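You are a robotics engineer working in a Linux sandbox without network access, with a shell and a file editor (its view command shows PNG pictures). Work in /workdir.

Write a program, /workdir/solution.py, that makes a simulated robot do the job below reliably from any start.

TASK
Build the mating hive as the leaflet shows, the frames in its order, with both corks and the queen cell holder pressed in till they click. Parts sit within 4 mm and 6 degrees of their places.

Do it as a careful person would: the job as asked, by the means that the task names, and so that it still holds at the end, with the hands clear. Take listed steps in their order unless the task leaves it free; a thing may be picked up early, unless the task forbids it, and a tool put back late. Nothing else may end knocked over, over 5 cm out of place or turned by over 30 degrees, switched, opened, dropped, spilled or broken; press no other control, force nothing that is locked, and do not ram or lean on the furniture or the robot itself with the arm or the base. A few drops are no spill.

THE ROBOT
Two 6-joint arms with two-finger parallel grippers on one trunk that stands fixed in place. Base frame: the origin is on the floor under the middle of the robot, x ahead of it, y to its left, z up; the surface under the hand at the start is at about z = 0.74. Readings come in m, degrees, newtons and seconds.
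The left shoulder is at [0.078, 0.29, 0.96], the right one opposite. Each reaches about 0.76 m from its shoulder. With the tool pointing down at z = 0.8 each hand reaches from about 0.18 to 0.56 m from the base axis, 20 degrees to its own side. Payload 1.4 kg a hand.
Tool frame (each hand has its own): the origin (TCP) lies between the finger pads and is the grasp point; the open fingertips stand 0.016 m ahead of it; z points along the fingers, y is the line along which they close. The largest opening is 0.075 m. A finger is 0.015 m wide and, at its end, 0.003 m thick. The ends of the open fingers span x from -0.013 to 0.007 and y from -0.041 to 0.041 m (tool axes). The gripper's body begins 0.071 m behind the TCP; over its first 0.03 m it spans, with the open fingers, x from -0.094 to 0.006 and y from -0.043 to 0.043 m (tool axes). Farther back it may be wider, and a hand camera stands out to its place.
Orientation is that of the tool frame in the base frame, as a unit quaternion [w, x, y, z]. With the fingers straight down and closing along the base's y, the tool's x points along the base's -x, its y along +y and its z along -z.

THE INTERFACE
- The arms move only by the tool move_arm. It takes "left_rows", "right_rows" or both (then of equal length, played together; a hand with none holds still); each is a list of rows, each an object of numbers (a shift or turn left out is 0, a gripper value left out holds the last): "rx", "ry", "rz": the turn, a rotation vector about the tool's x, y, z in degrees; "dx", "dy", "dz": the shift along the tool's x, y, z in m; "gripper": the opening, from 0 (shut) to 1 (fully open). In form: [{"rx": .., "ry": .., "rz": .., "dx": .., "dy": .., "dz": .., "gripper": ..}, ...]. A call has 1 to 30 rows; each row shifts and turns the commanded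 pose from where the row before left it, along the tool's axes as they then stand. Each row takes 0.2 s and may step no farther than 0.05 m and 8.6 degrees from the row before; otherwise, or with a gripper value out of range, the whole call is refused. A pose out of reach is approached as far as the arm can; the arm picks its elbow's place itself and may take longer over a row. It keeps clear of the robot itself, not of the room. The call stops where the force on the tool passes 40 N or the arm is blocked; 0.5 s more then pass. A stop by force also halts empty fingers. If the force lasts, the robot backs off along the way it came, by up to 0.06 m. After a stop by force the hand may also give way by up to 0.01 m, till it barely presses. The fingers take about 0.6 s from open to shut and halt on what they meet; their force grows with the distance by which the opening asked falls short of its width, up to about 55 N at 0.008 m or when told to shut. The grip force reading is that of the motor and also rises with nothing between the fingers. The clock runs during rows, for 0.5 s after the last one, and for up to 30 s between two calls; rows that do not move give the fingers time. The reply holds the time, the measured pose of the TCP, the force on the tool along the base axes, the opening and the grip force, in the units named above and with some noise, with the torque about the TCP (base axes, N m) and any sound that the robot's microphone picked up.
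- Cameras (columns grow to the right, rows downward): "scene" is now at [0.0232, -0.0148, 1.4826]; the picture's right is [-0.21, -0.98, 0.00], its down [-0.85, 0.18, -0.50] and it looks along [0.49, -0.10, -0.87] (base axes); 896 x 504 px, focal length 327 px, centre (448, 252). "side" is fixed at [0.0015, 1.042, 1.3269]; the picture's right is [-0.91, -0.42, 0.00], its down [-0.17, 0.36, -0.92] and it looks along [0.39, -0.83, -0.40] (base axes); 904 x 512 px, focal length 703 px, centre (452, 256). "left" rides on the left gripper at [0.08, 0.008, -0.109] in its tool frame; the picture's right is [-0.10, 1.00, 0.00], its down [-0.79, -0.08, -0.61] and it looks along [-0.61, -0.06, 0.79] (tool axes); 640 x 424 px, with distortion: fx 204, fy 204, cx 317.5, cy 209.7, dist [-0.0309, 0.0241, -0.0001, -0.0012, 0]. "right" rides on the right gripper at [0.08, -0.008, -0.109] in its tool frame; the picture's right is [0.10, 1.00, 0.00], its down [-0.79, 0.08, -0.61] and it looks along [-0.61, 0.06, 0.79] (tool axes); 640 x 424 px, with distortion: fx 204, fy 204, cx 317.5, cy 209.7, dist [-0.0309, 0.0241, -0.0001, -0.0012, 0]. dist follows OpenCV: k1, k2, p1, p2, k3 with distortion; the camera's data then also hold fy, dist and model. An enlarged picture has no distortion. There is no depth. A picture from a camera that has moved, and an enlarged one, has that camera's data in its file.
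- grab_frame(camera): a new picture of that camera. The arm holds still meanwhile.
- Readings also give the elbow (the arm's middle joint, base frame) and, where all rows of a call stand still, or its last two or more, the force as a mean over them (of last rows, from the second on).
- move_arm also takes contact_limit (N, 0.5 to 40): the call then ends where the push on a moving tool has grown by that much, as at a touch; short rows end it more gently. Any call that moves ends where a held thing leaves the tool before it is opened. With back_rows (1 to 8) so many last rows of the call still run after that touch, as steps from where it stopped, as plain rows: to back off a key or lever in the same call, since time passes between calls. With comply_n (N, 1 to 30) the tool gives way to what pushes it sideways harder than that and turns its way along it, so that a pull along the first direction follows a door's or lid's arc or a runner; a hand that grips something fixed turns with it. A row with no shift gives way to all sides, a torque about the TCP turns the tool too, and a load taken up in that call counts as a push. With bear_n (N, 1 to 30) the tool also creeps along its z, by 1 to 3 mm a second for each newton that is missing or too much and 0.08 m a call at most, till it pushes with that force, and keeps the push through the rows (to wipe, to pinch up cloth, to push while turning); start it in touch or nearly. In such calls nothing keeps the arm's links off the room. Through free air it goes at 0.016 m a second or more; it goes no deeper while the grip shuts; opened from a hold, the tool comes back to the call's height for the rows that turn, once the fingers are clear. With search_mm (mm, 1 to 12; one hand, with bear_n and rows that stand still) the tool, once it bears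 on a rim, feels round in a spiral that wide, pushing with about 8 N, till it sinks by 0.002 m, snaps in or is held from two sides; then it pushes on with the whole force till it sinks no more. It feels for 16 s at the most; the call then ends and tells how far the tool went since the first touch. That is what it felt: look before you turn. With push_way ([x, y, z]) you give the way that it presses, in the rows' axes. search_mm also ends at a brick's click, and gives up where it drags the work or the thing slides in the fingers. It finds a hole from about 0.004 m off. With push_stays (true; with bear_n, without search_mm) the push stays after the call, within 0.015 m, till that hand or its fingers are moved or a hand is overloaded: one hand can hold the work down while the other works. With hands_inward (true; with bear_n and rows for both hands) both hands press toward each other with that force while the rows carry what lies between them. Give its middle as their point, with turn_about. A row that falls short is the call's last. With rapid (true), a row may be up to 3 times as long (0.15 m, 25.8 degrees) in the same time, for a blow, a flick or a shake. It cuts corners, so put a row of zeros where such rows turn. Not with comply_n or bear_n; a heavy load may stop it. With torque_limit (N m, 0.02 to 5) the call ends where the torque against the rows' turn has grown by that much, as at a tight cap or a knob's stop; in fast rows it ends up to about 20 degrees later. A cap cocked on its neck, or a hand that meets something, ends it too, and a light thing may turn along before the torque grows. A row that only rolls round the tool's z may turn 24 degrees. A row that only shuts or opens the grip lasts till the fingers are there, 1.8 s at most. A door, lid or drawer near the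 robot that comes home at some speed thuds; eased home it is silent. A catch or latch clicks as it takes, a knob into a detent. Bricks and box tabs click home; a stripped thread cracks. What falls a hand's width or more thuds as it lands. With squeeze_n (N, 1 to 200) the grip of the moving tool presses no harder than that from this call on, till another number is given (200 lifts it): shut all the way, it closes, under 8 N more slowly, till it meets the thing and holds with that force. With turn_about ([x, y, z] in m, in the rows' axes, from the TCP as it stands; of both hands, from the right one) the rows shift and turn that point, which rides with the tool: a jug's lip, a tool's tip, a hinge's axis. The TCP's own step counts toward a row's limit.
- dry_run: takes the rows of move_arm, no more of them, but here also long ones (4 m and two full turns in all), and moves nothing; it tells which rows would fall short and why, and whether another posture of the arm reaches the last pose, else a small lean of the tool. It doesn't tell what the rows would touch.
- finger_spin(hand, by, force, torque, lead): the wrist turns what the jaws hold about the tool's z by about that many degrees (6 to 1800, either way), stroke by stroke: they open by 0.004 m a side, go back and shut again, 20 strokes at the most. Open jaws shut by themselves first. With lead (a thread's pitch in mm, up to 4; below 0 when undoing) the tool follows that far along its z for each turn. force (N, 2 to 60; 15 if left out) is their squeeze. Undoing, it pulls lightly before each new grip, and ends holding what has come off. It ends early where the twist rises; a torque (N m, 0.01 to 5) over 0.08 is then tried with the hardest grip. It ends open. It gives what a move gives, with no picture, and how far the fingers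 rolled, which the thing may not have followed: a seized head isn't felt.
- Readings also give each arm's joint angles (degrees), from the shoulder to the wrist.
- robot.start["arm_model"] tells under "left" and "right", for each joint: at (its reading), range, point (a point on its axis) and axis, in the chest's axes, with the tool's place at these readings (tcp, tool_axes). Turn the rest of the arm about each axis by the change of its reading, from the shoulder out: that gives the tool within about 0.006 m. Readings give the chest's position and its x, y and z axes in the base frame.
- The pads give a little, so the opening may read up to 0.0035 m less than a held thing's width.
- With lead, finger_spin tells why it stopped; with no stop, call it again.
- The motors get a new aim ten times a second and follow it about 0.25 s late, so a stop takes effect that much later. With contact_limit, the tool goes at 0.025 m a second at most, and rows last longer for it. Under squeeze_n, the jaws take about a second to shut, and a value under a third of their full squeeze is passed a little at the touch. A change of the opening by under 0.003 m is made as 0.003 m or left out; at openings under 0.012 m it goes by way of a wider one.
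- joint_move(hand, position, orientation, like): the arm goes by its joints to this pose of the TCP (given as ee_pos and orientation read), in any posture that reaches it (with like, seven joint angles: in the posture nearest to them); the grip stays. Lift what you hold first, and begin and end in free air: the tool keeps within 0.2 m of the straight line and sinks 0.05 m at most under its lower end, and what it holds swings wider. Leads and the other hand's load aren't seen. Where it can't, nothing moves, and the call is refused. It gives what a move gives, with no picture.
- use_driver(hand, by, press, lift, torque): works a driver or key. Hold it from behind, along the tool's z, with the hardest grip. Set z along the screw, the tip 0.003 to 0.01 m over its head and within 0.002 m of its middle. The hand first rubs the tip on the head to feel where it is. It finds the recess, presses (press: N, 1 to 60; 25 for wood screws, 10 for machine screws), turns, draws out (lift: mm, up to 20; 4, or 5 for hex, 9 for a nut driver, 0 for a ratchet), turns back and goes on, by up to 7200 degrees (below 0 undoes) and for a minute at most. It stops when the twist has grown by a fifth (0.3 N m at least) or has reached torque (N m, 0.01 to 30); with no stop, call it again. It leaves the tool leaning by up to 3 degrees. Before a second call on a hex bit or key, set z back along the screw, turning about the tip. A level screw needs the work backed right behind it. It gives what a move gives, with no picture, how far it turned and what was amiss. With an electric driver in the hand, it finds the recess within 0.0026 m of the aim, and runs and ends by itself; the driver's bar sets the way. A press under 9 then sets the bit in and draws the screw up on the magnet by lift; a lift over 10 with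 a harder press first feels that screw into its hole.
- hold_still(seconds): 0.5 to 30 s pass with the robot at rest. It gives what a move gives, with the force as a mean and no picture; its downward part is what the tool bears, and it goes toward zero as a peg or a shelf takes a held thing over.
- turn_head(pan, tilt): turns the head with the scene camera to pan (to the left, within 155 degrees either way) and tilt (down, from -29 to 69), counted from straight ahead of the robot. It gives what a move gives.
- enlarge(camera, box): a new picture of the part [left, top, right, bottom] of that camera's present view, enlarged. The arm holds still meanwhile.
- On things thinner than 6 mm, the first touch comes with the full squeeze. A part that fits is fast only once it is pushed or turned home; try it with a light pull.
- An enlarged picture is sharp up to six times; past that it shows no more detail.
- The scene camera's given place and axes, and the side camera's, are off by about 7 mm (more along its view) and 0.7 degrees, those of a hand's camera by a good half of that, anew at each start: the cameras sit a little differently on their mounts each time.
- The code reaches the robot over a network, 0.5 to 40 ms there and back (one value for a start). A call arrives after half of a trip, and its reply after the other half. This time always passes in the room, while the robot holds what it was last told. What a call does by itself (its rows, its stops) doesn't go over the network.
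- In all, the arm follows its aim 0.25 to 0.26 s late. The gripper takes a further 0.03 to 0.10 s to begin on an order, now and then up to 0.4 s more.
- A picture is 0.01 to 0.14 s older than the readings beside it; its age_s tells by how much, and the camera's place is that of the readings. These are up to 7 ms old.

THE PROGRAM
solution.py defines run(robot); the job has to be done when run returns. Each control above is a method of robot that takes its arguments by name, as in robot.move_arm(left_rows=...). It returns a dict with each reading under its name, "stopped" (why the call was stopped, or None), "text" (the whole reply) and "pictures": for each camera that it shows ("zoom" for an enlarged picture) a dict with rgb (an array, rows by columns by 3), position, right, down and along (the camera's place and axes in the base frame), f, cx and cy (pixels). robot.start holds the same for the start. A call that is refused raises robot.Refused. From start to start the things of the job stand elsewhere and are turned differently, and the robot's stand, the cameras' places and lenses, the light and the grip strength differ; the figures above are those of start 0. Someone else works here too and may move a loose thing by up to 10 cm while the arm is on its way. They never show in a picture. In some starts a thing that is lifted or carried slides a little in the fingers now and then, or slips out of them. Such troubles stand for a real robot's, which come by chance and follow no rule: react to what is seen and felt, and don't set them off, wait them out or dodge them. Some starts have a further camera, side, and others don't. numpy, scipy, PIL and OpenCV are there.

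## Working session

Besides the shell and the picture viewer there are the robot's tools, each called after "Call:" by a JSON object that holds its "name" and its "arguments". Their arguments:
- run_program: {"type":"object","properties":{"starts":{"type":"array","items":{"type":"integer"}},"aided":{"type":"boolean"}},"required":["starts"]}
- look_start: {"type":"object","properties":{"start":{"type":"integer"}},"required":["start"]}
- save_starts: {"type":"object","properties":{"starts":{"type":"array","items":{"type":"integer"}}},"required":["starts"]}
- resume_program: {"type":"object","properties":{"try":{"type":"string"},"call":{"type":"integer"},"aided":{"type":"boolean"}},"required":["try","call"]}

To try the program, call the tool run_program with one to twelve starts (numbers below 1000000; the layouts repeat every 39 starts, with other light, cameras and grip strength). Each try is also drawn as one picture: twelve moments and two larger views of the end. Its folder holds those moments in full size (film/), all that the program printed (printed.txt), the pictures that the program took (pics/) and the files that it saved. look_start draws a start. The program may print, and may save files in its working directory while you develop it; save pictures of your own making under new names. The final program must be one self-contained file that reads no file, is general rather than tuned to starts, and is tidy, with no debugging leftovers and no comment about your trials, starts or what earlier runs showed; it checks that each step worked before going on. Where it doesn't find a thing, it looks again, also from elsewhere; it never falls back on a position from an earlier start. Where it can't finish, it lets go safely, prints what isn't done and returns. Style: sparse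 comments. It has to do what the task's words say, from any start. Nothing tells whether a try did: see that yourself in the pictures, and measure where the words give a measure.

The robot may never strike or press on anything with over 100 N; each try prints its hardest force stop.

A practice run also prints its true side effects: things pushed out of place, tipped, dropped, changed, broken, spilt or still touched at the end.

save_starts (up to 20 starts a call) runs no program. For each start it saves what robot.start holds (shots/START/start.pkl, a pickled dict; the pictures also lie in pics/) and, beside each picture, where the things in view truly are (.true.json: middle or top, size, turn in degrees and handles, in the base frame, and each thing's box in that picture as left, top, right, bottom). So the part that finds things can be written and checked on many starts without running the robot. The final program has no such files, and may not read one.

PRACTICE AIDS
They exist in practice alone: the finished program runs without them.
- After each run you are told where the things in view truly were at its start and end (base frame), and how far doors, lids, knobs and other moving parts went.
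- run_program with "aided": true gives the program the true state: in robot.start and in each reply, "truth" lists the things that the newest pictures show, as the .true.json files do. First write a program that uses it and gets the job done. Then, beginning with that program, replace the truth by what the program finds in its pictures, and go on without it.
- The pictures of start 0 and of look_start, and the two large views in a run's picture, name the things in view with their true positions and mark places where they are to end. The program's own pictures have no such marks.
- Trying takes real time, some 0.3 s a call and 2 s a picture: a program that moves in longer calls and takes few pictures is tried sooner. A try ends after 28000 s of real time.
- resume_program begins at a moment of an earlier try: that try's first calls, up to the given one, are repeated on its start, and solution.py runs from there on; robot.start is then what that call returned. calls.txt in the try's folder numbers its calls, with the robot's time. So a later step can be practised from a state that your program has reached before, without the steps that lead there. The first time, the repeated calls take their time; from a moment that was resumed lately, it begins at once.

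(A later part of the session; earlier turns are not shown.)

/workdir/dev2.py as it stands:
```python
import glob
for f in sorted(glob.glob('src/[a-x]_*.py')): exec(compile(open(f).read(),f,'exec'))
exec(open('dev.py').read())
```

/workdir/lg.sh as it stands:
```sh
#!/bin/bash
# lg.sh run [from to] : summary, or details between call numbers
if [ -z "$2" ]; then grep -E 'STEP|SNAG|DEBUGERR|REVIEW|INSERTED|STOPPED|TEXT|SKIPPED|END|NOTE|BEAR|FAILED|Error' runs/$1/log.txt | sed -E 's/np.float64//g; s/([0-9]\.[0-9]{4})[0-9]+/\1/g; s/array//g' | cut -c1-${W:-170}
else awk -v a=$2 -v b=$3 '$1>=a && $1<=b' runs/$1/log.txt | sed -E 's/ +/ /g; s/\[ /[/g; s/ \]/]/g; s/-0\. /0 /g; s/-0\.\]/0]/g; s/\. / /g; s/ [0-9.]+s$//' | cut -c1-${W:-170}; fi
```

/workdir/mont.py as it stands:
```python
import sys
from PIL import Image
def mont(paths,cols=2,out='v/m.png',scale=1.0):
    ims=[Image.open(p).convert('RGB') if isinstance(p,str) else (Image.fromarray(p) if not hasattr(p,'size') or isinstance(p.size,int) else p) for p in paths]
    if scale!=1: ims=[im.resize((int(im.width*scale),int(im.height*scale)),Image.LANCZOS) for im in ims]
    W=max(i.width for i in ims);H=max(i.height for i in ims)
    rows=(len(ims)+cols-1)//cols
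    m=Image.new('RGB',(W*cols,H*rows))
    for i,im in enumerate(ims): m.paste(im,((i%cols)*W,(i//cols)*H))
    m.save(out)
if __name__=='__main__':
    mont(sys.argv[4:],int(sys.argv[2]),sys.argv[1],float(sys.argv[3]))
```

Call:
{"name": "run_program", "arguments": {"starts": [0,1,2,3,4,5,6,9,10,14,16,18], "aided": true}}

```text
start 0: the program ran to its end; ended at 851 s after 343 calls; force stops 0; side effects: none; picture: runs/015_start0/film.png
truly, at the start (base frame, m): side wall middle [0.623, 0.151, 0.794], turned -88.0 degrees; side wall middle [0.671, 0.153, 0.794], turned -88.0 degrees; entrance wall middle [0.571, 0.088, 0.794], turned -88.0 degrees; entrance slide middle [0.391, -0.379, 0.744], turned -140.0 degrees; vent wall middle [0.567, 0.212, 0.794], turned -88.0 degrees; vent slide middle [0.316, -0.211, 0.744], turned -149.0 degrees; frame feeder middle [0.402, 0.154, 0.792], turned -92.0 degrees; honey frame middle [0.406, 0.262, 0.792], turned -92.0 degrees; dark comb frame middle [0.399, 0.082, 0.792], turned -92.0 degrees; dark comb frame middle [0.408, 0.334, 0.792], turned -92.0 degrees; dark comb frame middle [0.403, 0.19, 0.792], turned -92.0 degrees; honey frame middle [0.4, 0.118, 0.792], turned -92.0 degrees; wax sheet frame middle [0.407, 0.298, 0.792], turned -92.0 degrees; dummy board middle [0.404, 0.226, 0.792], turned -92.0 degrees; crown board middle [0.387, -0.598, 0.753], turned 98.0 degrees; hive roof middle [0.572, -0.547, 0.776], turned -90.0 degrees
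truly, at the end (base frame, m): side wall middle [0.597, -0.14, 0.81], turned -90.0 degrees; side wall middle [0.484, -0.139, 0.81], turned -90.0 degrees; entrance wall middle [0.57, 0.088, 0.794], turned -89.0 degrees; entrance slide middle [0.391, -0.379, 0.744], turned -140.0 degrees; vent wall middle [0.41, 0.017, 0.786], turned -142.0 degrees; vent slide middle [0.316, -0.211, 0.744], turned -149.0 degrees; frame feeder middle [0.402, 0.154, 0.792], turned -92.0 degrees; honey frame middle [0.406, 0.262, 0.792], turned -92.0 degrees; dark comb frame middle [0.399, 0.082, 0.792], turned -92.0 degrees; dark comb frame middle [0.408, 0.334, 0.792], turned -92.0 degrees; dark comb frame middle [0.403, 0.19, 0.792], turned -92.0 degrees; honey frame middle [0.4, 0.118, 0.792], turned -92.0 degrees; wax sheet frame middle [0.407, 0.298, 0.792], turned -92.0 degrees; dummy board middle [0.404, 0.226, 0.792], turned -92.0 degrees; crown board middle [0.387, -0.598, 0.753], turned 98.0 degrees; hive roof middle [0.572, -0.547, 0.776], turned -90.0 degrees
FAILED Snag(Snag('the vent wall does not go in'))

start 1: the program ran to its end; ended at 2900 s after 1164 calls; force stops 1, the hardest at 44 N; side effects: hive cell on the floor; picture: runs/015_start1/film.png
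truly, at the start (base frame, m): side wall middle [0.465, 0.095, 0.794], turned -89.0 degrees; side wall middle [0.513, 0.096, 0.794], turned -89.0 degrees; entrance wall middle [0.413, 0.032, 0.794], turned -89.0 degrees; entrance slide middle [0.215, -0.097, 0.744], turned -80.0 degrees; vent wall middle [0.411, 0.156, 0.794], turned -89.0 degrees; vent slide middle [0.33, -0.117, 0.751], turned 43.0 degrees; frame feeder middle [0.286, 0.299, 0.78], turned -80.0 degrees; honey frame middle [0.29, 0.176, 0.792], turned -90.0 degrees; dark comb frame middle [0.29, -0.004, 0.792], turned -90.0 degrees; dark comb frame middle [0.29, 0.248, 0.792], turned -90.0 degrees; dark comb frame middle [0.29, 0.104, 0.792], turned -90.0 degrees; honey frame middle [0.29, 0.032, 0.792], turned -90.0 degrees; wax sheet frame middle [0.29, 0.212, 0.792], turned -90.0 degrees; dummy board middle [0.29, 0.14, 0.792], turned -90.0 degrees; crown board middle [0.252, -0.548, 0.753], turned -81.0 degrees; hive roof middle [0.534, -0.577, 0.776], turned -30.0 degrees
truly, at the end (base frame, m): side wall middle [0.384, -0.19, 0.81], turned -90.0 degrees; side wall middle [0.498, -0.19, 0.81], turned -90.0 degrees; entrance wall middle [0.441, -0.319, 0.81], turned 0.0 degrees; entrance slide middle [0.441, -0.332, 0.795], turned 0.0 degrees; vent wall middle [0.44, -0.062, 0.81], turned 180.0 degrees; vent slide middle [0.441, -0.049, 0.794], turned 180.0 degrees; frame feeder middle [0.442, -0.092, 0.816], turned 90.0 degrees; honey frame middle [0.441, -0.232, 0.816], turned -90.0 degrees; dark comb frame middle [0.442, -0.148, 0.816], turned -90.0 degrees; dark comb frame middle [0.442, -0.204, 0.816], turned -90.0 degrees; dark comb frame middle [0.441, -0.176, 0.816], turned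 -90.0 degrees; honey frame middle [0.441, -0.12, 0.816], turned -90.0 degrees; wax sheet frame middle [0.442, -0.261, 0.816], turned -90.0 degrees; dummy board middle [0.442, -0.288, 0.816], turned -90.0 degrees; crown board middle [0.441, -0.19, 0.869], turned -90.0 degrees; hive roof middle [0.439, -0.191, 0.894], turned 90.0 degrees
SKIPPED holder

start 2: the program ran to its end; ended at 2020 s after 877 calls; force stops 0; side effects: none; picture: runs/015_start2/film.png
truly, at the start (base frame, m): side wall middle [0.553, 0.175, 0.794], turned -97.0 degrees; side wall middle [0.6, 0.169, 0.794], turned -97.0 degrees; entrance wall middle [0.492, 0.12, 0.794], turned -97.0 degrees; entrance slide middle [0.256, -0.014, 0.744], turned -124.0 degrees; vent wall middle [0.507, 0.243, 0.794], turned -97.0 degrees; vent slide middle [0.268, -0.244, 0.744], turned -86.0 degrees; frame feeder middle [0.347, 0.142, 0.792], turned -88.0 degrees; honey frame middle [0.344, 0.25, 0.792], turned -88.0 degrees; dark comb frame middle [0.35, 0.07, 0.792], turned -88.0 degrees; dark comb frame middle [0.342, 0.322, 0.792], turned -88.0 degrees; dark comb frame middle [0.346, 0.178, 0.792], turned -88.0 degrees; honey frame middle [0.349, 0.106, 0.792], turned -88.0 degrees; wax sheet frame middle [0.343, 0.286, 0.792], turned -88.0 degrees; dummy board middle [0.345, 0.214, 0.792], turned -88.0 degrees; crown board middle [0.363, -0.475, 0.753], turned -105.0 degrees; hive roof middle [0.637, -0.534, 0.776], turned -43.0 degrees
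truly, at the end (base frame, m): side wall middle [0.434, -0.139, 0.81], turned -90.0 degrees; side wall middle [0.548, -0.14, 0.81], turned -90.0 degrees; entrance wall middle [0.49, -0.268, 0.81], turned 0.0 degrees; entrance slide middle [0.49, -0.281, 0.794], turned 0.0 degrees; vent wall middle [0.491, -0.012, 0.81], turned 180.0 degrees; vent slide middle [0.491, 0.002, 0.794], turned 180.0 degrees; frame feeder middle [0.492, -0.042, 0.816], turned -90.0 degrees; honey frame middle [0.489, -0.182, 0.816], turned 90.0 degrees; dark comb frame middle [0.491, -0.098, 0.816], turned -91.0 degrees; dark comb frame middle [0.49, -0.154, 0.816], turned 89.0 degrees; dark comb frame middle [0.492, -0.125, 0.816], turned -90.0 degrees; honey frame middle [0.491, -0.07, 0.816], turned -90.0 degrees; wax sheet frame middle [0.491, -0.21, 0.816], turned 90.0 degrees; dummy board middle [0.49, -0.238, 0.816], turned 90.0 degrees; crown board middle [0.491, -0.139, 0.869], turned -90.0 degrees; hive roof middle [0.491, -0.139, 0.894], turned 90.0 degrees

start 3: the program ran to its end; ended at 2201 s after 908 calls; force stops 0; side effects: none; picture: runs/015_start3/film.png
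truly, at the start (base frame, m): side wall middle [0.465, 0.172, 0.794], turned -99.0 degrees; side wall middle [0.513, 0.165, 0.794], turned -99.0 degrees; entrance wall middle [0.402, 0.119, 0.794], turned -99.0 degrees; entrance slide middle [0.331, -0.093, 0.744], turned 82.0 degrees; vent wall middle [0.422, 0.242, 0.794], turned -99.0 degrees; vent slide middle [0.205, -0.252, 0.744], turned -3.0 degrees; frame feeder middle [0.264, 0.148, 0.792], turned -95.0 degrees; honey frame middle [0.273, 0.256, 0.792], turned -95.0 degrees; dark comb frame middle [0.259, 0.076, 0.792], turned -95.0 degrees; dark comb frame middle [0.279, 0.327, 0.792], turned -95.0 degrees; dark comb frame middle [0.267, 0.184, 0.792], turned -95.0 degrees; honey frame middle [0.262, 0.112, 0.792], turned -95.0 degrees; wax sheet frame middle [0.276, 0.291, 0.792], turned -95.0 degrees; dummy board middle [0.27, 0.22, 0.792], turned -95.0 degrees; crown board middle [0.298, -0.483, 0.753], turned -90.0 degrees; hive roof middle [0.536, -0.485, 0.776], turned -174.0 degrees
truly, at the end (base frame, m): side wall middle [0.386, -0.136, 0.81], turned -91.0 degrees; side wall middle [0.5, -0.138, 0.81], turned -91.0 degrees; entrance wall middle [0.44, -0.266, 0.81], turned -1.0 degrees; entrance slide middle [0.44, -0.279, 0.794], turned -1.0 degrees; vent wall middle [0.444, -0.01, 0.81], turned 179.0 degrees; vent slide middle [0.443, 0.003, 0.795], turned 179.0 degrees; frame feeder middle [0.445, -0.039, 0.816], turned -91.0 degrees; honey frame middle [0.443, -0.179, 0.816], turned 89.0 degrees; dark comb frame middle [0.444, -0.094, 0.816], turned -91.0 degrees; dark comb frame middle [0.443, -0.151, 0.816], turned -91.0 degrees; dark comb frame middle [0.444, -0.122, 0.816], turned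 89.0 degrees; honey frame middle [0.445, -0.066, 0.816], turned -91.0 degrees; wax sheet frame middle [0.441, -0.207, 0.816], turned 89.0 degrees; dummy board middle [0.442, -0.235, 0.816], turned 89.0 degrees; crown board middle [0.444, -0.137, 0.869], turned -91.0 degrees; hive roof middle [0.441, -0.139, 0.894], turned -91.0 degrees

start 4: the program ran to its end; ended at 1687 s after 741 calls; force stops 0; side effects: none; picture: runs/015_start4/film.png
truly, at the start (base frame, m): side wall middle [0.45, 0.074, 0.794], turned -103.0 degrees; side wall middle [0.497, 0.063, 0.794], turned -103.0 degrees; entrance wall middle [0.385, 0.025, 0.794], turned -103.0 degrees; entrance slide middle [0.304, -0.155, 0.758], turned 140.0 degrees; vent wall middle [0.411, 0.146, 0.794], turned -103.0 degrees; vent slide middle [0.262, -0.222, 0.759], turned 23.0 degrees; frame feeder middle [0.256, 0.039, 0.792], turned -90.0 degrees; honey frame middle [0.257, 0.147, 0.792], turned -90.0 degrees; dark comb frame middle [0.256, -0.033, 0.792], turned -90.0 degrees; dark comb frame middle [0.257, 0.219, 0.792], turned -90.0 degrees; dark comb frame middle [0.256, 0.075, 0.792], turned -90.0 degrees; honey frame middle [0.256, 0.003, 0.792], turned -90.0 degrees; wax sheet frame middle [0.257, 0.183, 0.792], turned -90.0 degrees; dummy board middle [0.257, 0.111, 0.792], turned -90.0 degrees; crown board middle [0.25, -0.569, 0.753], turned -89.0 degrees; hive roof middle [0.614, -0.581, 0.776], turned -22.0 degrees
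truly, at the end (base frame, m): side wall middle [0.383, -0.238, 0.81], turned -90.0 degrees; side wall middle [0.498, -0.238, 0.81], turned -90.0 degrees; entrance wall middle [0.44, -0.369, 0.81], turned 0.0 degrees; entrance slide middle [0.44, -0.382, 0.795], turned 0.0 degrees; vent wall middle [0.441, -0.112, 0.81], turned -180.0 degrees; vent slide middle [0.441, -0.098, 0.795], turned -180.0 degrees; frame feeder middle [0.442, -0.14, 0.816], turned -90.0 degrees; honey frame middle [0.442, -0.281, 0.816], turned -90.0 degrees; dark comb frame middle [0.441, -0.196, 0.816], turned -90.0 degrees; dark comb frame middle [0.441, -0.253, 0.816], turned 90.0 degrees; dark comb frame middle [0.441, -0.224, 0.816], turned -90.0 degrees; honey frame middle [0.442, -0.169, 0.816], turned -90.0 degrees; wax sheet frame middle [0.442, -0.308, 0.816], turned -90.0 degrees; dummy board middle [0.442, -0.336, 0.816], turned -90.0 degrees; crown board middle [0.441, -0.24, 0.869], turned -90.0 degrees; hive roof middle [0.439, -0.238, 0.894], turned 90.0 degrees

start 5: the program ran to its end; ended at 1994 s after 915 calls; force stops 0; side effects: none; picture: runs/015_start5/film.png
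truly, at the start (base frame, m): side wall middle [0.563, 0.022, 0.794], turned -85.0 degrees; side wall middle [0.61, 0.026, 0.794], turned -85.0 degrees; entrance wall middle [0.514, -0.045, 0.794], turned -85.0 degrees; entrance slide middle [0.366, -0.405, 0.744], turned 178.0 degrees; vent wall middle [0.504, 0.079, 0.794], turned -85.0 degrees; vent slide middle [0.268, -0.361, 0.744], turned -78.0 degrees; frame feeder middle [0.243, -0.043, 0.78], turned -9.0 degrees; honey frame middle [0.348, 0.129, 0.792], turned -87.0 degrees; dark comb frame middle [0.358, -0.051, 0.792], turned -87.0 degrees; dark comb frame middle [0.344, 0.2, 0.792], turned -87.0 degrees; dark comb frame middle [0.352, 0.057, 0.792], turned -87.0 degrees; honey frame middle [0.356, -0.015, 0.792], turned -87.0 degrees; wax sheet frame middle [0.346, 0.164, 0.792], turned -87.0 degrees; dummy board middle [0.35, 0.093, 0.792], turned -87.0 degrees; crown board middle [0.384, -0.614, 0.753], turned -80.0 degrees; hive roof middle [0.649, -0.726, 0.776], turned 48.0 degrees
truly, at the end (base frame, m): side wall middle [0.548, -0.29, 0.81], turned -90.0 degrees; side wall middle [0.434, -0.289, 0.81], turned -90.0 degrees; entrance wall middle [0.491, -0.419, 0.81], turned 0.0 degrees; entrance slide middle [0.491, -0.432, 0.795], turned 0.0 degrees; vent wall middle [0.49, -0.162, 0.81], turned 180.0 degrees; vent slide middle [0.49, -0.148, 0.794], turned 180.0 degrees; frame feeder middle [0.49, -0.191, 0.816], turned -90.0 degrees; honey frame middle [0.49, -0.331, 0.816], turned -90.0 degrees; dark comb frame middle [0.49, -0.247, 0.816], turned -90.0 degrees; dark comb frame middle [0.491, -0.304, 0.816], turned 90.0 degrees; dark comb frame middle [0.49, -0.276, 0.816], turned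 -90.0 degrees; honey frame middle [0.492, -0.219, 0.816], turned -90.0 degrees; wax sheet frame middle [0.491, -0.359, 0.816], turned -90.0 degrees; dummy board middle [0.49, -0.387, 0.816], turned -90.0 degrees; crown board middle [0.492, -0.291, 0.869], turned -90.0 degrees; hive roof middle [0.821, -0.612, 0.776], turned 7.0 degrees
SKIPPED roof

start 6: the program ran to its end; ended at 2631 s after 1121 calls; force stops 0; side effects: none; picture: runs/015_start6/film.png
truly, at the start (base frame, m): side wall middle [0.622, 0.108, 0.794], turned -102.0 degrees; side wall middle [0.669, 0.099, 0.794], turned -102.0 degrees; entrance wall middle [0.556, 0.059, 0.794], turned -102.0 degrees; entrance slide middle [0.4, -0.387, 0.744], turned 164.0 degrees; vent wall middle [0.582, 0.18, 0.794], turned -102.0 degrees; vent slide middle [0.37, -0.21, 0.744], turned -179.0 degrees; frame feeder middle [0.432, 0.097, 0.792], turned -84.0 degrees; honey frame middle [0.42, 0.204, 0.792], turned -84.0 degrees; dark comb frame middle [0.44, 0.025, 0.792], turned -84.0 degrees; dark comb frame middle [0.412, 0.276, 0.792], turned -84.0 degrees; dark comb frame middle [0.428, 0.133, 0.792], turned -84.0 degrees; honey frame middle [0.436, 0.061, 0.792], turned -84.0 degrees; wax sheet frame middle [0.416, 0.24, 0.792], turned -84.0 degrees; dummy board middle [0.424, 0.168, 0.792], turned -84.0 degrees; crown board middle [0.423, -0.566, 0.753], turned -82.0 degrees; hive roof middle [0.638, -0.573, 0.776], turned -92.0 degrees
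truly, at the end (base frame, m): side wall middle [0.497, -0.189, 0.81], turned -87.0 degrees; side wall middle [0.611, -0.185, 0.81], turned 93.0 degrees; entrance wall middle [0.559, -0.316, 0.81], turned 3.0 degrees; entrance slide middle [0.559, -0.329, 0.794], turned 3.0 degrees; vent wall middle [0.547, -0.059, 0.81], turned -177.0 degrees; vent slide middle [0.546, -0.046, 0.794], turned -177.0 degrees; frame feeder middle [0.551, -0.089, 0.816], turned -88.0 degrees; honey frame middle [0.557, -0.229, 0.816], turned 93.0 degrees; dark comb frame middle [0.553, -0.145, 0.816], turned -87.0 degrees; dark comb frame middle [0.556, -0.201, 0.816], turned 92.0 degrees; dark comb frame middle [0.555, -0.173, 0.816], turned -87.0 degrees; honey frame middle [0.552, -0.117, 0.816], turned -88.0 degrees; wax sheet frame middle [0.559, -0.256, 0.816], turned 93.0 degrees; dummy board middle [0.56, -0.285, 0.816], turned -88.0 degrees; crown board middle [0.555, -0.187, 0.869], turned -87.0 degrees; hive roof middle [0.553, -0.187, 0.894], turned 92.0 degrees

start 9: the program ran to its end; ended at 1634 s after 684 calls; force stops 6, the hardest at 45 N; side effects: none; picture: runs/015_start9/film.png
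truly, at the start (base frame, m): side wall middle [0.627, 0.099, 0.794], turned -81.0 degrees; side wall middle [0.674, 0.106, 0.794], turned -81.0 degrees; entrance wall middle [0.583, 0.029, 0.794], turned -81.0 degrees; entrance slide middle [0.385, -0.355, 0.744], turned 115.0 degrees; vent wall middle [0.564, 0.152, 0.794], turned -81.0 degrees; vent slide middle [0.345, -0.017, 0.744], turned -148.0 degrees; frame feeder middle [0.451, 0.076, 0.792], turned -90.0 degrees; honey frame middle [0.451, 0.184, 0.792], turned -90.0 degrees; dark comb frame middle [0.452, 0.004, 0.792], turned -90.0 degrees; dark comb frame middle [0.451, 0.256, 0.792], turned -90.0 degrees; dark comb frame middle [0.451, 0.112, 0.792], turned -90.0 degrees; honey frame middle [0.451, 0.04, 0.792], turned -90.0 degrees; wax sheet frame middle [0.451, 0.22, 0.792], turned -90.0 degrees; dummy board middle [0.451, 0.148, 0.792], turned -90.0 degrees; crown board middle [0.49, -0.553, 0.753], turned -76.0 degrees; hive roof middle [0.697, -0.564, 0.776], turned -86.0 degrees
truly, at the end (base frame, m): side wall middle [0.614, -0.185, 0.81], turned -87.0 degrees; side wall middle [0.499, -0.189, 0.81], turned -87.0 degrees; entrance wall middle [0.563, -0.316, 0.81], turned 3.0 degrees; entrance slide middle [0.564, -0.33, 0.794], turned 3.0 degrees; vent wall middle [0.55, -0.06, 0.81], turned -177.0 degrees; vent slide middle [0.549, -0.047, 0.795], turned -177.0 degrees; frame feeder middle [0.551, -0.09, 0.816], turned -88.0 degrees; honey frame middle [0.558, -0.229, 0.816], turned 93.0 degrees; dark comb frame middle [0.555, -0.144, 0.816], turned -88.0 degrees; dark comb frame middle [0.557, -0.201, 0.816], turned -87.0 degrees; dark comb frame middle [0.556, -0.173, 0.816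], turned -88.0 degrees; honey frame middle [0.553, -0.117, 0.816], turned -87.0 degrees; wax sheet frame middle [0.334, 0.067, 0.793], turned 174.0 degrees; dummy board middle [0.451, 0.148, 0.792], turned -90.0 degrees; crown board middle [0.49, -0.553, 0.753], turned -76.0 degrees; hive roof middle [0.697, -0.564, 0.776], turned -86.0 degrees
FAILED Snag(Snag('stopped in row 7 (right hand): the force on the tool passed its limit at 42 N (the readings are from after the stop); the commanded pose is now the measured one'))

start 10: the program ran to its end; ended at 2628 s after 1112 calls; force stops 0; side effects: none; picture: runs/015_start10/film.png
truly, at the start (base frame, m): side wall middle [0.543, 0.112, 0.794], turned -79.0 degrees; side wall middle [0.59, 0.122, 0.794], turned -79.0 degrees; entrance wall middle [0.503, 0.041, 0.794], turned -79.0 degrees; entrance slide middle [0.407, -0.37, 0.744], turned 2.0 degrees; vent wall middle [0.478, 0.162, 0.794], turned -79.0 degrees; vent slide middle [0.408, -0.188, 0.747], turned 136.0 degrees; frame feeder middle [0.527, 0.286, 0.78], turned 84.0 degrees; honey frame middle [0.361, 0.192, 0.792], turned -91.0 degrees; dark comb frame middle [0.358, 0.012, 0.792], turned -91.0 degrees; dark comb frame middle [0.362, 0.264, 0.792], turned -91.0 degrees; dark comb frame middle [0.36, 0.12, 0.792], turned -91.0 degrees; honey frame middle [0.358, 0.048, 0.792], turned -91.0 degrees; wax sheet frame middle [0.362, 0.228, 0.792], turned -91.0 degrees; dummy board middle [0.36, 0.156, 0.792], turned -91.0 degrees; crown board middle [0.357, -0.577, 0.753], turned -92.0 degrees; hive roof middle [0.538, -0.575, 0.776], turned -90.0 degrees
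truly, at the end (base frame, m): side wall middle [0.597, -0.19, 0.81], turned -90.0 degrees; side wall middle [0.483, -0.189, 0.81], turned -90.0 degrees; entrance wall middle [0.539, -0.319, 0.81], turned 0.0 degrees; entrance slide middle [0.54, -0.332, 0.794], turned 0.0 degrees; vent wall middle [0.54, -0.062, 0.81], turned 180.0 degrees; vent slide middle [0.54, -0.049, 0.794], turned 180.0 degrees; frame feeder middle [0.54, -0.092, 0.816], turned -90.0 degrees; honey frame middle [0.54, -0.231, 0.816], turned 89.0 degrees; dark comb frame middle [0.541, -0.147, 0.816], turned -91.0 degrees; dark comb frame middle [0.54, -0.204, 0.816], turned 89.0 degrees; dark comb frame middle [0.541, -0.175, 0.816], turned -91.0 degrees; honey frame middle [0.541, -0.119, 0.816], turned -91.0 degrees; wax sheet frame middle [0.54, -0.26, 0.816], turned 89.0 degrees; dummy board middle [0.54, -0.288, 0.816], turned -91.0 degrees; crown board middle [0.541, -0.191, 0.869], turned -90.0 degrees; hive roof middle [0.42, -0.521, 0.776], turned -100.0 degrees
FAILED Snag(Snag('the roof has slid in the fingers'))

start 14: the program ran to its end; ended at 1940 s after 883 calls; force stops 11, the hardest at 40 N; side effects: none; picture: runs/015_start14/film.png
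truly, at the start (base frame, m): side wall middle [0.551, 0.107, 0.794], turned -77.0 degrees; side wall middle [0.597, 0.117, 0.794], turned -77.0 degrees; entrance wall middle [0.512, 0.034, 0.794], turned -77.0 degrees; entrance slide middle [0.39, -0.33, 0.744], turned -143.0 degrees; vent wall middle [0.485, 0.155, 0.794], turned -77.0 degrees; vent slide middle [0.263, -0.239, 0.744], turned -25.0 degrees; frame feeder middle [0.287, 0.307, 0.78], turned -83.0 degrees; honey frame middle [0.317, 0.174, 0.792], turned -87.0 degrees; dark comb frame middle [0.327, -0.006, 0.792], turned -87.0 degrees; dark comb frame middle [0.313, 0.246, 0.792], turned -87.0 degrees; dark comb frame middle [0.321, 0.102, 0.792], turned -87.0 degrees; honey frame middle [0.325, 0.03, 0.792], turned -87.0 degrees; wax sheet frame middle [0.315, 0.21, 0.792], turned -87.0 degrees; dummy board middle [0.319, 0.138, 0.792], turned -87.0 degrees; crown board middle [0.347, -0.549, 0.753], turned -75.0 degrees; hive roof middle [0.61, -0.565, 0.776], turned -69.0 degrees
truly, at the end (base frame, m): side wall middle [0.547, -0.19, 0.81], turned -90.0 degrees; side wall middle [0.433, -0.189, 0.81], turned -90.0 degrees; entrance wall middle [0.49, -0.318, 0.81], turned 0.0 degrees; entrance slide middle [0.49, -0.331, 0.794], turned 0.0 degrees; vent wall middle [0.49, -0.062, 0.81], turned -180.0 degrees; vent slide middle [0.489, -0.049, 0.794], turned -180.0 degrees; frame feeder middle [0.421, 0.077, 0.78], turned -21.0 degrees; honey frame middle [0.492, -0.232, 0.816], turned -90.0 degrees; dark comb frame middle [0.491, -0.148, 0.816], turned -90.0 degrees; dark comb frame middle [0.489, -0.204, 0.816], turned -90.0 degrees; dark comb frame middle [0.49, -0.176, 0.816], turned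 -90.0 degrees; honey frame middle [0.492, -0.119, 0.816], turned -90.0 degrees; wax sheet frame middle [0.49, -0.259, 0.816], turned 90.0 degrees; dummy board middle [0.492, -0.287, 0.816], turned -90.0 degrees; crown board middle [0.491, -0.19, 0.869], turned -90.0 degrees; hive roof middle [0.489, -0.19, 0.894], turned 90.0 degrees
SKIPPED feeder

start 16: the program ran to its end; ended at 1974 s after 857 calls; force stops 0; side effects: none; picture: runs/015_start16/film.png
truly, at the start (base frame, m): side wall middle [0.522, 0.211, 0.794], turned -94.0 degrees; side wall middle [0.57, 0.207, 0.794], turned -94.0 degrees; entrance wall middle [0.464, 0.153, 0.794], turned -94.0 degrees; entrance slide middle [0.578, -0.206, 0.744], turned -72.0 degrees; vent wall middle [0.473, 0.277, 0.794], turned -94.0 degrees; vent slide middle [0.309, -0.297, 0.744], turned 150.0 degrees; frame feeder middle [0.239, 0.383, 0.78], turned -33.0 degrees; honey frame middle [0.29, 0.226, 0.792], turned -90.0 degrees; dark comb frame middle [0.29, 0.046, 0.792], turned -90.0 degrees; dark comb frame middle [0.29, 0.298, 0.792], turned -90.0 degrees; dark comb frame middle [0.29, 0.154, 0.792], turned -90.0 degrees; honey frame middle [0.29, 0.082, 0.792], turned -90.0 degrees; wax sheet frame middle [0.29, 0.262, 0.792], turned -90.0 degrees; dummy board middle [0.29, 0.19, 0.792], turned -90.0 degrees; crown board middle [0.293, -0.525, 0.753], turned -86.0 degrees; hive roof middle [0.562, -0.491, 0.776], turned -159.0 degrees
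truly, at the end (base frame, m): side wall middle [0.498, -0.139, 0.81], turned -90.0 degrees; side wall middle [0.384, -0.139, 0.81], turned -90.0 degrees; entrance wall middle [0.441, -0.268, 0.81], turned 0.0 degrees; entrance slide middle [0.441, -0.281, 0.794], turned 0.0 degrees; vent wall middle [0.44, -0.011, 0.81], turned 180.0 degrees; vent slide middle [0.44, 0.002, 0.794], turned 180.0 degrees; frame feeder middle [0.441, -0.041, 0.816], turned -90.0 degrees; honey frame middle [0.441, -0.181, 0.816], turned -90.0 degrees; dark comb frame middle [0.441, -0.097, 0.816], turned -90.0 degrees; dark comb frame middle [0.441, -0.153, 0.816], turned -90.0 degrees; dark comb frame middle [0.441, -0.125, 0.816], turned -90.0 degrees; honey frame middle [0.442, -0.069, 0.816], turned -90.0 degrees; wax sheet frame middle [0.442, -0.209, 0.816], turned -90.0 degrees; dummy board middle [0.44, -0.238, 0.816], turned -90.0 degrees; crown board middle [0.441, -0.139, 0.869], turned -90.0 degrees; hive roof middle [0.438, -0.138, 0.894], turned -90.0 degrees

start 18: the program ran to its end; ended at 3753 s after 1321 calls; force stops 0; side effects: hive cell on the floor; picture: runs/015_start18/film.png
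truly, at the start (base frame, m): side wall middle [0.449, 0.207, 0.794], turned -101.0 degrees; side wall middle [0.496, 0.198, 0.794], turned -101.0 degrees; entrance wall middle [0.385, 0.156, 0.794], turned -101.0 degrees; entrance slide middle [0.234, -0.283, 0.744], turned 70.0 degrees; vent wall middle [0.408, 0.278, 0.794], turned -101.0 degrees; vent slide middle [0.257, -0.118, 0.747], turned -54.0 degrees; frame feeder middle [0.34, 0.369, 0.78], turned 91.0 degrees; honey frame middle [0.259, 0.232, 0.792], turned -88.0 degrees; dark comb frame middle [0.266, 0.052, 0.792], turned -88.0 degrees; dark comb frame middle [0.256, 0.304, 0.792], turned -88.0 degrees; dark comb frame middle [0.262, 0.16, 0.792], turned -88.0 degrees; honey frame middle [0.265, 0.088, 0.792], turned -88.0 degrees; wax sheet frame middle [0.257, 0.268, 0.792], turned -88.0 degrees; dummy board middle [0.26, 0.196, 0.792], turned -88.0 degrees; crown board middle [0.312, -0.481, 0.753], turned 91.0 degrees; hive roof middle [0.502, -0.508, 0.776], turned -82.0 degrees
truly, at the end (base frame, m): side wall middle [0.383, -0.138, 0.81], turned -90.0 degrees; side wall middle [0.497, -0.139, 0.81], turned 90.0 degrees; entrance wall middle [0.441, -0.268, 0.81], turned 0.0 degrees; entrance slide middle [0.441, -0.281, 0.794], turned 0.0 degrees; vent wall middle [0.441, -0.011, 0.81], turned 180.0 degrees; vent slide middle [0.44, 0.002, 0.794], turned 180.0 degrees; frame feeder middle [0.441, -0.041, 0.816], turned 90.0 degrees; honey frame middle [0.442, -0.18, 0.816], turned 90.0 degrees; dark comb frame middle [0.44, -0.097, 0.816], turned -90.0 degrees; dark comb frame middle [0.441, -0.153, 0.816], turned -90.0 degrees; dark comb frame middle [0.442, -0.124, 0.816], turned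 -90.0 degrees; honey frame middle [0.442, -0.068, 0.816], turned -90.0 degrees; wax sheet frame middle [0.439, -0.209, 0.816], turned 90.0 degrees; dummy board middle [0.44, -0.236, 0.816], turned -90.0 degrees; crown board middle [0.439, -0.139, 0.869], turned 90.0 degrees; hive roof middle [0.438, -0.14, 0.894], turned 90.0 degrees
solution.py:1275: RuntimeWarning: invalid value encountered in cast
  return ((p[..., :2] - self.LOW) / MM + 0.5).astype(np.int32).clip(0, self.CELLS - 1)
solution.py:1267: RuntimeWarning: overflow encountered in matmul
  for (nx, ny, nz), e in zip(n, solid.planes[:, 3] - n @ thing.T[:3, 3]):
solution.py:54: RuntimeWarning: overflow encountered in matmul
  return pose(-T[:3, :3].T @ T[:3, 3], T[:3, :3].T)
solution.py:1114: RuntimeWarning: invalid value encountered in matmul
  M = T @ inv(base.T)
solution.py:1116: RuntimeWarning: overflow encountered in matmul
  t.T = M @ t.T
solution.py:1116: RuntimeWarning: invalid value encountered in matmul
  t.T = M @ t.T
SKIPPED cork
SKIPPED holder
```

```bash
cd /workdir; for s in 2 3 4 16 6; do echo "== $s"; grep -E 'SNAG|SKIPPED|FAILED|DEBUGERR|END|TEXT|STOPPED' runs/015_start$s/log.txt | sed -E 's/array//g; s/ +/ /g' | cut -c1-150; done
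```

```text
== 2
 164 SNAG the vent wall does not sit at its place ['run', 'step', 'advance', 'insert', 'confirm']
 703 SNAG no way to get at the cork ['_run_code', '<module>', 'run', 'step', 'advance']
 877 END real 2834s [('roof', ([ 492.6, -143.1, 894.4])), ('hive', ([ 492.5, -157.4, 804.5]))]
== 3
 293 SNAG the entrance wall does not go in ['<module>', 'run', 'step', 'advance', 'insert']
 315 SNAG the entrance wall does not go in ['<module>', 'run', 'step', 'advance', 'insert']
 908 END real 3256s [('roof', ([ 446.2, -145. , 894.2])), ('hive', ([ 446. , -159.4, 804.3]))]
== 4
 220 SNAG the entrance wall does not go in ['<module>', 'run', 'step', 'advance', 'insert']
 741 END real 2543s [('roof', ([ 440.7, -251.1, 893.6])), ('hive', ([ 440.5, -265.2, 803.7]))]
== 16
 201 SNAG the entrance wall is not where it was ['run', 'step', 'advance', 'sight', 'see_part']
 639 STOPPED stopped in row 13 (right hand): the held thing left the tool; the commanded pose is now the measured one
 639 TEXT heard: thud
 639 SNAG stopped in row 13 (right hand): the held thing left the tool; the commanded pose is now the measured one ['insert', 'reach', 'go', 'follow',
 743 SNAG the cork is not where it was ['run', 'step', 'advance', 'sight', 'see_part']
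 857 END real 2814s [('roof', ([ 432.4, -145. , 893.9])), ('hive', ([ 432.4, -159.2, 804. ]))]
== 6
 38 SNAG the cork is not where it was ['<genexpr>', 'free', 'fetch', 'close_on', 'see_part']
 381 SNAG the entrance wall does not go in ['<module>', 'run', 'step', 'advance', 'insert']
 405 SNAG the entrance wall does not go in ['<module>', 'run', 'step', 'advance', 'insert']
 448 SNAG the fingers do not get round the vent slide ['step', 'advance', 'hand_over', 'take', 'close_on']
 894 SNAG the cork does not go in ['<module>', 'run', 'step', 'advance', 'insert']
 907 SNAG the cork does not sit at its place ['run', 'step', 'advance', 'insert', 'confirm']
1071 SNAG the roof does not sit at its place ['run', 'step', 'advance', 'insert', 'confirm']
1087 TEXT right hand out of reach, approached as far as the arm can: row 20 (row 20: the arm can't take that pose from this posture; short by 0.008 m 
1121 END real 4072s [('hive', ([ 533.4, -201.4, 804. ])), ('roof', ([ 533. , -187.4, 894. ]))]
```

```bash
cd /workdir; W=140 ./lg.sh 015_start0 | head -30; W=175 ./lg.sh 015_start0 108 175
```

```text
  13 NOTE search [('tray', ([ 374.6, -146.7,  756.2]), ([ 0., -0.,  1.]), np.True_), ('holder', ([318. ,  -2.7, 749.8]), ([ 1. , -0. ,  0.2]
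  33 NOTE prepare
  33 NOTE scan 
  33 STEP 0 side wall real 169s clock 87
  52 NOTE hand_over left 
  85 INSERTED 
  85 STEP 1 side wall real 377s clock 204
 115 INSERTED 
 115 STEP 2 vent wall real 493s clock 272
 126 NOTE set_down left 
 176 SNAG the vent wall does not go in ['<module>', 'run', 'step', 'advance', 'insert']
 200 SNAG the vent wall does not go in ['<module>', 'run', 'step', 'advance', 'insert']
 224 SNAG the vent wall does not go in ['<module>', 'run', 'step', 'advance', 'insert']
 241 SNAG the vent wall has slid in the fingers ['step', 'advance', 'insert', 'see', 'see_load']
 263 SNAG the vent wall does not go in ['<module>', 'run', 'step', 'advance', 'insert']
 285 SNAG the vent wall does not go in ['<module>', 'run', 'step', 'advance', 'insert']
 309 SNAG the vent wall does not go in ['<module>', 'run', 'step', 'advance', 'insert']
 333 SNAG the vent wall does not go in ['<module>', 'run', 'step', 'advance', 'insert']
 333 SNAG the vent wall does not go in ['_run_module_as_main', '_run_code', '<module>', 'run']
 333 FAILED Traceback (most recent call last):
 333 NOTE finish
 334 NOTE put_aside right
 343 END real 1399s [('roof', ([ 572.9, -539.2,  776. ])), ('hive', ([ 541.1, -148.1,  801.6]))]
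 108 glide l err [0.2 1.9 -0.4 0.4 0.2 0.1] F [2.5 -4.5 0.1]
 109 glide l err [0.3 1.9 1.7 0.3 0.2 0.] F [0.4 -1 0.5]
 110 glide l err [-0.5 1.5 0.1 0.1 0.1 0] F [1.3 -2 0.]
 111 glide l err [0.1 0.3 2.4 0 0.1 -0.1] F [-0.6 1 2.9]
 112 glide l err [0.6 0.5 0 0 -0.1 0.1] F [-3.9 4.1 -0.5]
 113 grip l [18.4 23.] ->22.7
 114 glide l err [2 -3 -2.2 0 0.3 -0.3] F [0.5 -0.3 -1.5]
 114 before confirm [0.8 0.7 -0.2 0 0 0.1]
 115 look l f405 arm[0.8 1.7 -0.8 0.1 0.1 0.2] m0.75 | side wall 0.82/319 [-0.5 -0.2 0.6 0.1 -0.1 0.]
 115 INSERTED 
 115 STEP 2 vent wall real 493s clock 272
 115 PLAN vent wall left set down 11.6 [39.8 0 47.2] y z [0.7 0 -0.7] S [333.7 -98.9 740.]
 116 grip l [24.] ->22.7
 118 go l [0 68 36 77 44 -86.] qerr [0.1 -0.9 2 -1.4 -0.1 0.4]
 119 look l f335 arm[-1.7 -0.4 0.9 0.4 -0.6 -0.1] m0.67 | vent wall 0.68/171 [0.2 0.4 0 0 -0.1 -0.1]
 120 go l [1 71 34 77 44 -85.] qerr [0 0.6 -1.6 0.7 -0.1 -0.1]
 121 look l f325 arm[-0.7 1.4 -0.7 0.1 -0.1 0.1] m0.62 | vent wall 0.44/264 [0.2 -0.1 0.1 0.1 -0.1 0]
 122 glide l err [0.1 0 0.8 -0.5 -0.3 -0.4] F [-2.4 -0.2 2.2]
 123 look l f236 arm[1.2 0.7 1.2 0 -0.2 0.2] m0.65 | vent wall 0.53/239 [0.1 0.5 0 0 0 0.1]
 124 grip l [12 7 0 0.] ->9.2
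 125 glide l err [-0.7 0.8 -5.4 0 0.7 0.1] F [5 0.6 -2.]
 126 look l f240 arm[-1.5 -0.9 -2 0 0.1 -0.2] m0.73 | held 0.87/217 [1 -0.2 1.7 -0.1 1.2 0.]
 126 NOTE set_down left 
 128 go l [51 40 95 11 63 -28.] qerr [-0.2 -0.1 -0.2 0.8 -0.5 -0.6]
 129 look l f238 arm[-0.1 4 -0.1 0.5 0.1 0.3] m0.86 | held 0.95/353 [-0.1 0.5 0.1 -0.2 0.1 -0.4]
 130 glide l err [-1.5 0.5 -0.3 0 0.3 -0.1] F [-0.1 1 0.7]
 131 glide l err [0.9 -3 4.9 -0.8 0 0.3] F [-1.9 3.4 8.4]
 132 glide l err [0.2 -1.4 0.7 -0.4 0.1 0.2] F [-1.2 3.2 3.1]
 133 grip l [12 24.] ->24.1
 134 glide l err [1 -2.3 -2.9 0.2 -0.1 0.6] F [1.5 -2.6 -2.1]
 135 look l f313 arm[-2 -0.8 -0.6 0.1 0.1 -0.2] m0.84 | vent wall 0.78/190 [1.5 -4 0.7 0 0.4 0.4]
 135 PLAN vent wall right place 1.5 [-18.8 0 79.2] y z [-0.7 0 -0.7] S [539.1 -8.1 763.6]
 138 go l [-110 0 65 85 90 0.] qerr [-1.5 -0.8 1.5 -0.7 -0.8 -1.1]
 139 grip r [24.] ->22.5
 141 go r [16 6 127 31 44 -69.] qerr [0.4 -0.8 1 -0.3 0.3 1.1]
 142 look r f368 arm[0.8 -2.6 -0.3 -0.3 -0.1 -0.3] m0.82 | vent wall 0.99/171 [0.2 -0.2 -0.2 0.1 -0.2 -0.2]
 143 go r [18 10 130 22 44 -67.] qerr [-0.1 0.9 -1 0.1 -0.2 -0.4]
 144 look r f366 arm[-0.9 1.3 1 -0.1 -0.1 0.3] m0.82 | vent wall 0.77/282 [-4.1 0.8 -0.1 0 0 4.8] BAD dark frame 0.25/40
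 145 glide r err [-0.7 -2 0.4 0.2 -0.1 0.1] F [-2.1 0.2 0.4]
 146 look r f361 arm[0.4 -0.1 0 -0.1 -0.2 0] m0.77 | vent wall 0.75/285 [-1.6 0.2 -0.1 0 0 1.8]
 147 glide r err [-1.2 0.8 0 0.3 -0.1 0.3] F [0 -1.1 2.6]
 148 look r f334 arm[1.2 -1.8 -0.1 0.1 0.1 -0.3] m0.83 | vent wall 0.83/266 [1.1 0.2 0.5 0.1 -1.2 2.1] BAD holder 0.21/53
 149 grip r [12 7 0 0.] ->9.2
 150 glide r err [-1.7 1.8 -1.7 0.1 0.1 0.1] F [0.2 0 -2.8]
 151 look r f333 arm[-0.2 0 -0.6 -0.3 -0.1 0.1] m0.81 | held 0.91/375 [0.1 -1.7 -0.3 1.8 0 1.1] BAD dark frame 0.23/87
 153 go r [35 42 56 42 113 27.] qerr [0.2 0.3 0 0.4 -0.1 0]
 154 look r f333 arm[-0.2 -1.6 -2.7 -0.3 0.1 0.4] m0.78 | hive 0.89/56 [-0.3 -1.6 -0.2 0 0 0.2] | held 0.58/376 [-0.2 -0.4 0.1 0 -0.1 0.3]
 155 glide r err [1.4 0.4 3 0.1 -0.4 -0.1] F [-0.8 0.2 -0.6]
 156 look r f333 arm[-0.1 0.5 0.1 0.1 0 0.1] m0.77 | hive 0.88/52 [0 0.1 -0.1 0 0 0] | held 0.64/368 [-1.6 -0.3 -1.1 -0.1 -1.9 0.6]
 158 look r f338 arm[0.2 0.1 0.4 0 -0.2 0.] m0.75 | hive 0.89/51 [0 0.2 -0.1 0 0 0.] | held 0.60/371 [1.9 0 0.9 0 -0.1 -0.2]
 159 glide r err [-1.5 0.2 -2.7 0.1 0.2 0.1] F [4.5 2 0.8]
 160 look r f334 arm[-0.1 -0.2 -1.1 -0.1 0.2 0] m0.74 | hive 0.96/50 [-0.1 -0.1 -0.1 0 0 -0.1] | held 0.58/369 [-0.1 -0.1 -0.5 0 -0.4 0.]
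 161 glide r err [0.8 -0.5 0.7 -0.2 0.1 0.1] F [-0.1 0.5 -2.3]
 162 look r f335 arm[0 -0.1 -0.4 0 0 0] m0.77 | hive 0.95/47 [0.2 0.1 0 0 0 0.1] | held 0.64/371 [0.2 0 0.5 0.1 0.4 0]
 164 look r f334 arm[0.1 -0.1 0.3 0 0 0.] m0.74 | hive 0.90/51 [-0.2 0.3 -0.1 0 0 -0.2] | held 0.58/369 [-0.2 0.1 -0.3 -0.1 -0.6 0.]
 165 glide r err [0.5 1.9 1.3 0.1 -0.2 -0.1] F [-2.7 -2.5 -1.5]
 166 look r f336 arm[-0.1 0.2 -0.4 0 0 0.] m0.75 | hive 0.88/54 [0.1 -0.1 -0.1 0 0 0.1] | held 0.61/369 [0.1 0 0.5 0 0.4 0]
 167 glide r err [-0.8 -1.4 -0.2 0 0 -0.1] F [-1.6 -2 -1.6]
 168 look r f334 arm[-0.1 0.5 0.2 0 0 0.] m0.76 | hive 0.90/51 [0 -0.2 -0.1 0 0 -0.1] | held 0.63/369 [0 -0.1 -0.5 0 -0.3 0.]
 171 look r f336 arm[0.2 0 0.1 0.1 -0.1 0] m0.74 | hive 0.89/52 [0 0.1 0 0 0 0.] | held 0.57/364 [0.3 -0.2 0.6 0.1 -1.3 0]
 172 glide r err [1.3 1.5 2.6 0.2 -0.2 -0.2] F [0.3 -0.9 -0.9]
 173 look r f335 arm[-0.2 0.1 -0.4 0 0 0.] m0.80 | hive 0.84/56 [0 0.1 -0.1 0 0 0] | held 0.71/216 [0 0.2 0.1 -0.1 0.1 -0.1]
```

```bash
cd /workdir; R=runs/015_start0; python3 mont.py v/m.jpg 2 0.9 $R/o0144.jpg $R/o0151.jpg $R/o0154.jpg $R/o0160.jpg
```

```text
(no output)
```

View /workdir/v/m.jpg

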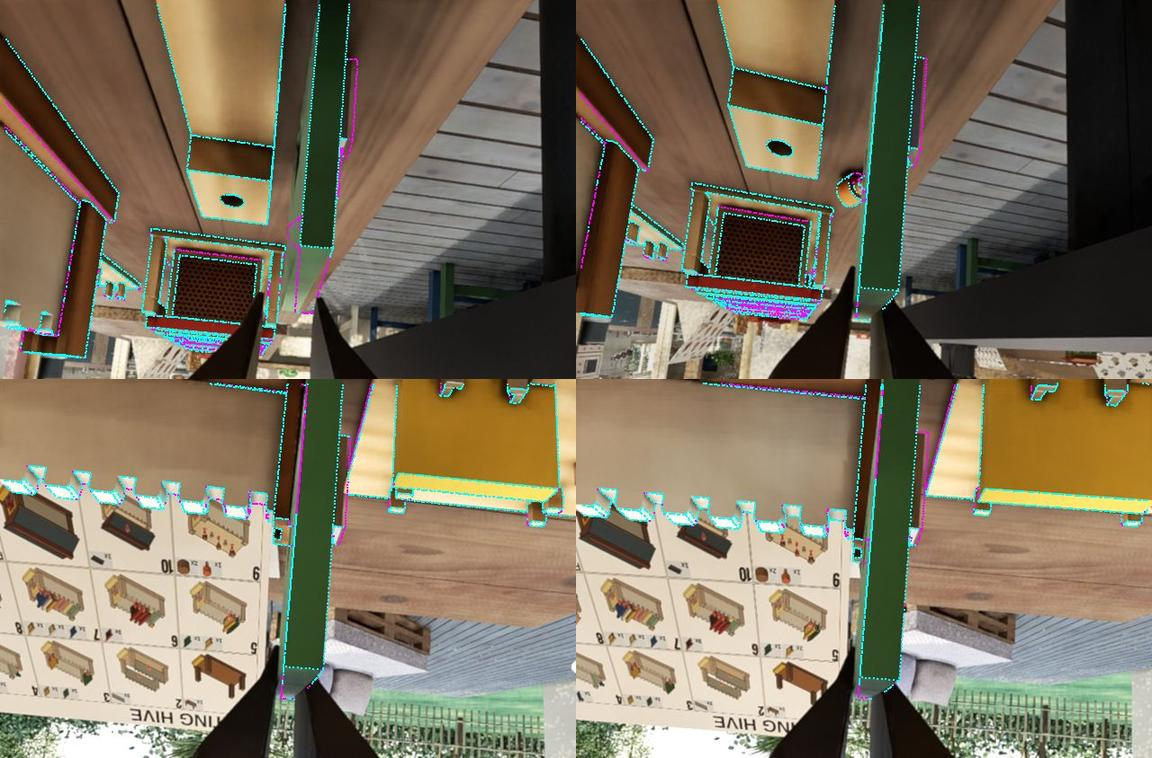

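```bash
cd /workdir; ls runs/015_start0/film; cat t_rel.py; python3 t_rel.py 015_start0 2 153 200 | sed -E 's/ +/ /g' | cut -c1-150
```

```text
00_0s.png
01_40s.png
02_69s.png
03_120s.png
04_152s.png
05_196s.png
06_250s.png
07_309s.png
08_387s.png
09_550s.png
10_690s.png
11_851s.png
"""t_rel.py run step from to: load's pose relative to its place after each look"""
exec(open('dev2.py').read())
run,k,a,b=sys.argv[1],*map(int,sys.argv[2:5])
np.set_printoptions(precision=1,suppress=True)
for f in sorted(glob.glob('runs/%s/l*.pkl'%run)):
    n=int(f[-8:-4])
    if a<=n<=b:
        st=pickle.loads(pickle.load(open(f,'rb'))['after']); th=st['things']; h=[t for t in th if t['name']=='hive'][0]['T']
        arm=[x for x in st['arms'] if x['load'] is not None]
        name,local=STEPS[k]
        ts=[th[arm[0]['load']]] if arm else [t for t in th if t['name']==name]
        D=min((inv(h@P)@t['T'] for P in alike(name,local) for t in ts),key=lambda D:np.linalg.norm(rotvec(D))+10*np.linalg.norm(D[:3,3]))
        print(n,'held' if arm else 'free',D[:3,3]*1e3,np.degrees(rotvec(D)),'hive',h[:3,3]*1e3,round(yaw_of(h),2))
154 held [ 4.5 -3. 121.4] [ 0.5 -1.1 1. ] hive [ 540.4 -134.1 739.6] -89.59
156 held [ 1.3 -0.8 109.7] [ 0.2 -1.5 0.3] hive [ 540.4 -134. 739.5] -89.62
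158 held [ -1.9 -1.9 104. ] [-0.3 0.3 -0.1] hive [ 540.3 -133.8 739.5] -89.61
160 held [ 2.3 -0.1 104. ] [-0. -0.8 0.2] hive [ 540.3 -133.9 739.4] -89.68
162 held [ -1.2 0.9 108.8] [ 0.1 0.4 -0.1] hive [ 540.4 -133.9 739.3] -89.55
164 held [ -1.5 -1.4 102.7] [-0. -0.1 0.5] hive [ 540.2 -133.6 739.2] -89.71
166 held [ -1.1 -2.4 109.3] [-0.1 0.6 -0.2] hive [ 540.4 -133.8 739.2] -89.61
168 held [ 1.3 0.6 107.7] [-0.1 -0.4 0. ] hive [ 540.4 -133.9 739.1] -89.69
171 held [ -1.6 -3.1 103.3] [-0.8 -0.4 -0.1] hive [ 540.4 -133.8 739.1] -89.64
173 held [ -1.2 -1.7 110.3] [-0.2 0.2 -0.2] hive [ 540.4 -133.8 739. ] -89.67
176 held [ -6.1 -1.8 103. ] [-0.7 1.3 -0.2] hive [ 540.3 -133.6 738.9] -89.71
178 held [ -3.1 0.3 106.7] [-0.3 0.8 -0.2] hive [ 540.4 -133.7 738.9] -89.7
180 held [ 2.4 -0.5 126.1] [ 0.2 -0.2 0.2] hive [ 540.3 -133.7 738.9] -89.82
182 held [ 0.1 -0.1 107.9] [-0. -0.3 0.3] hive [ 540.3 -133.5 738.8] -89.76
184 held [ -3.2 -0.3 103.3] [-0.2 0.9 -0.2] hive [ 540.4 -133.6 738.7] -89.74
186 held [ 0.4 2.8 106.1] [ 0.2 -0.1 -0.4] hive [ 540.3 -133.4 738.7] -89.74
188 held [ -0.7 -1.5 109.5] [-0.4 0.1 0.3] hive [ 540.3 -133.5 738.7] -89.79
190 held [ -2.1 -4. 103.1] [-0.8 -0.5 0.1] hive [ 540.3 -133.5 738.6] -89.76
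192 held [ 0.9 -0.4 106.5] [ 0.1 -0. 0.2] hive [ 540.4 -133.7 738.6] -89.76
195 held [ -2.1 -4.1 103.8] [-0.8 0.1 -0.3] hive [ 540.5 -133.8 738.5] -89.8
197 held [ -0.1 -1.6 108.9] [-0. 0.1 -0.1] hive [ 540.5 -133.8 738.5] -89.84
200 held [ -4.7 -0.5 103. ] [-0.3 1.1 -0.2] hive [ 540.4 -133.9 738.4] -89.9
```

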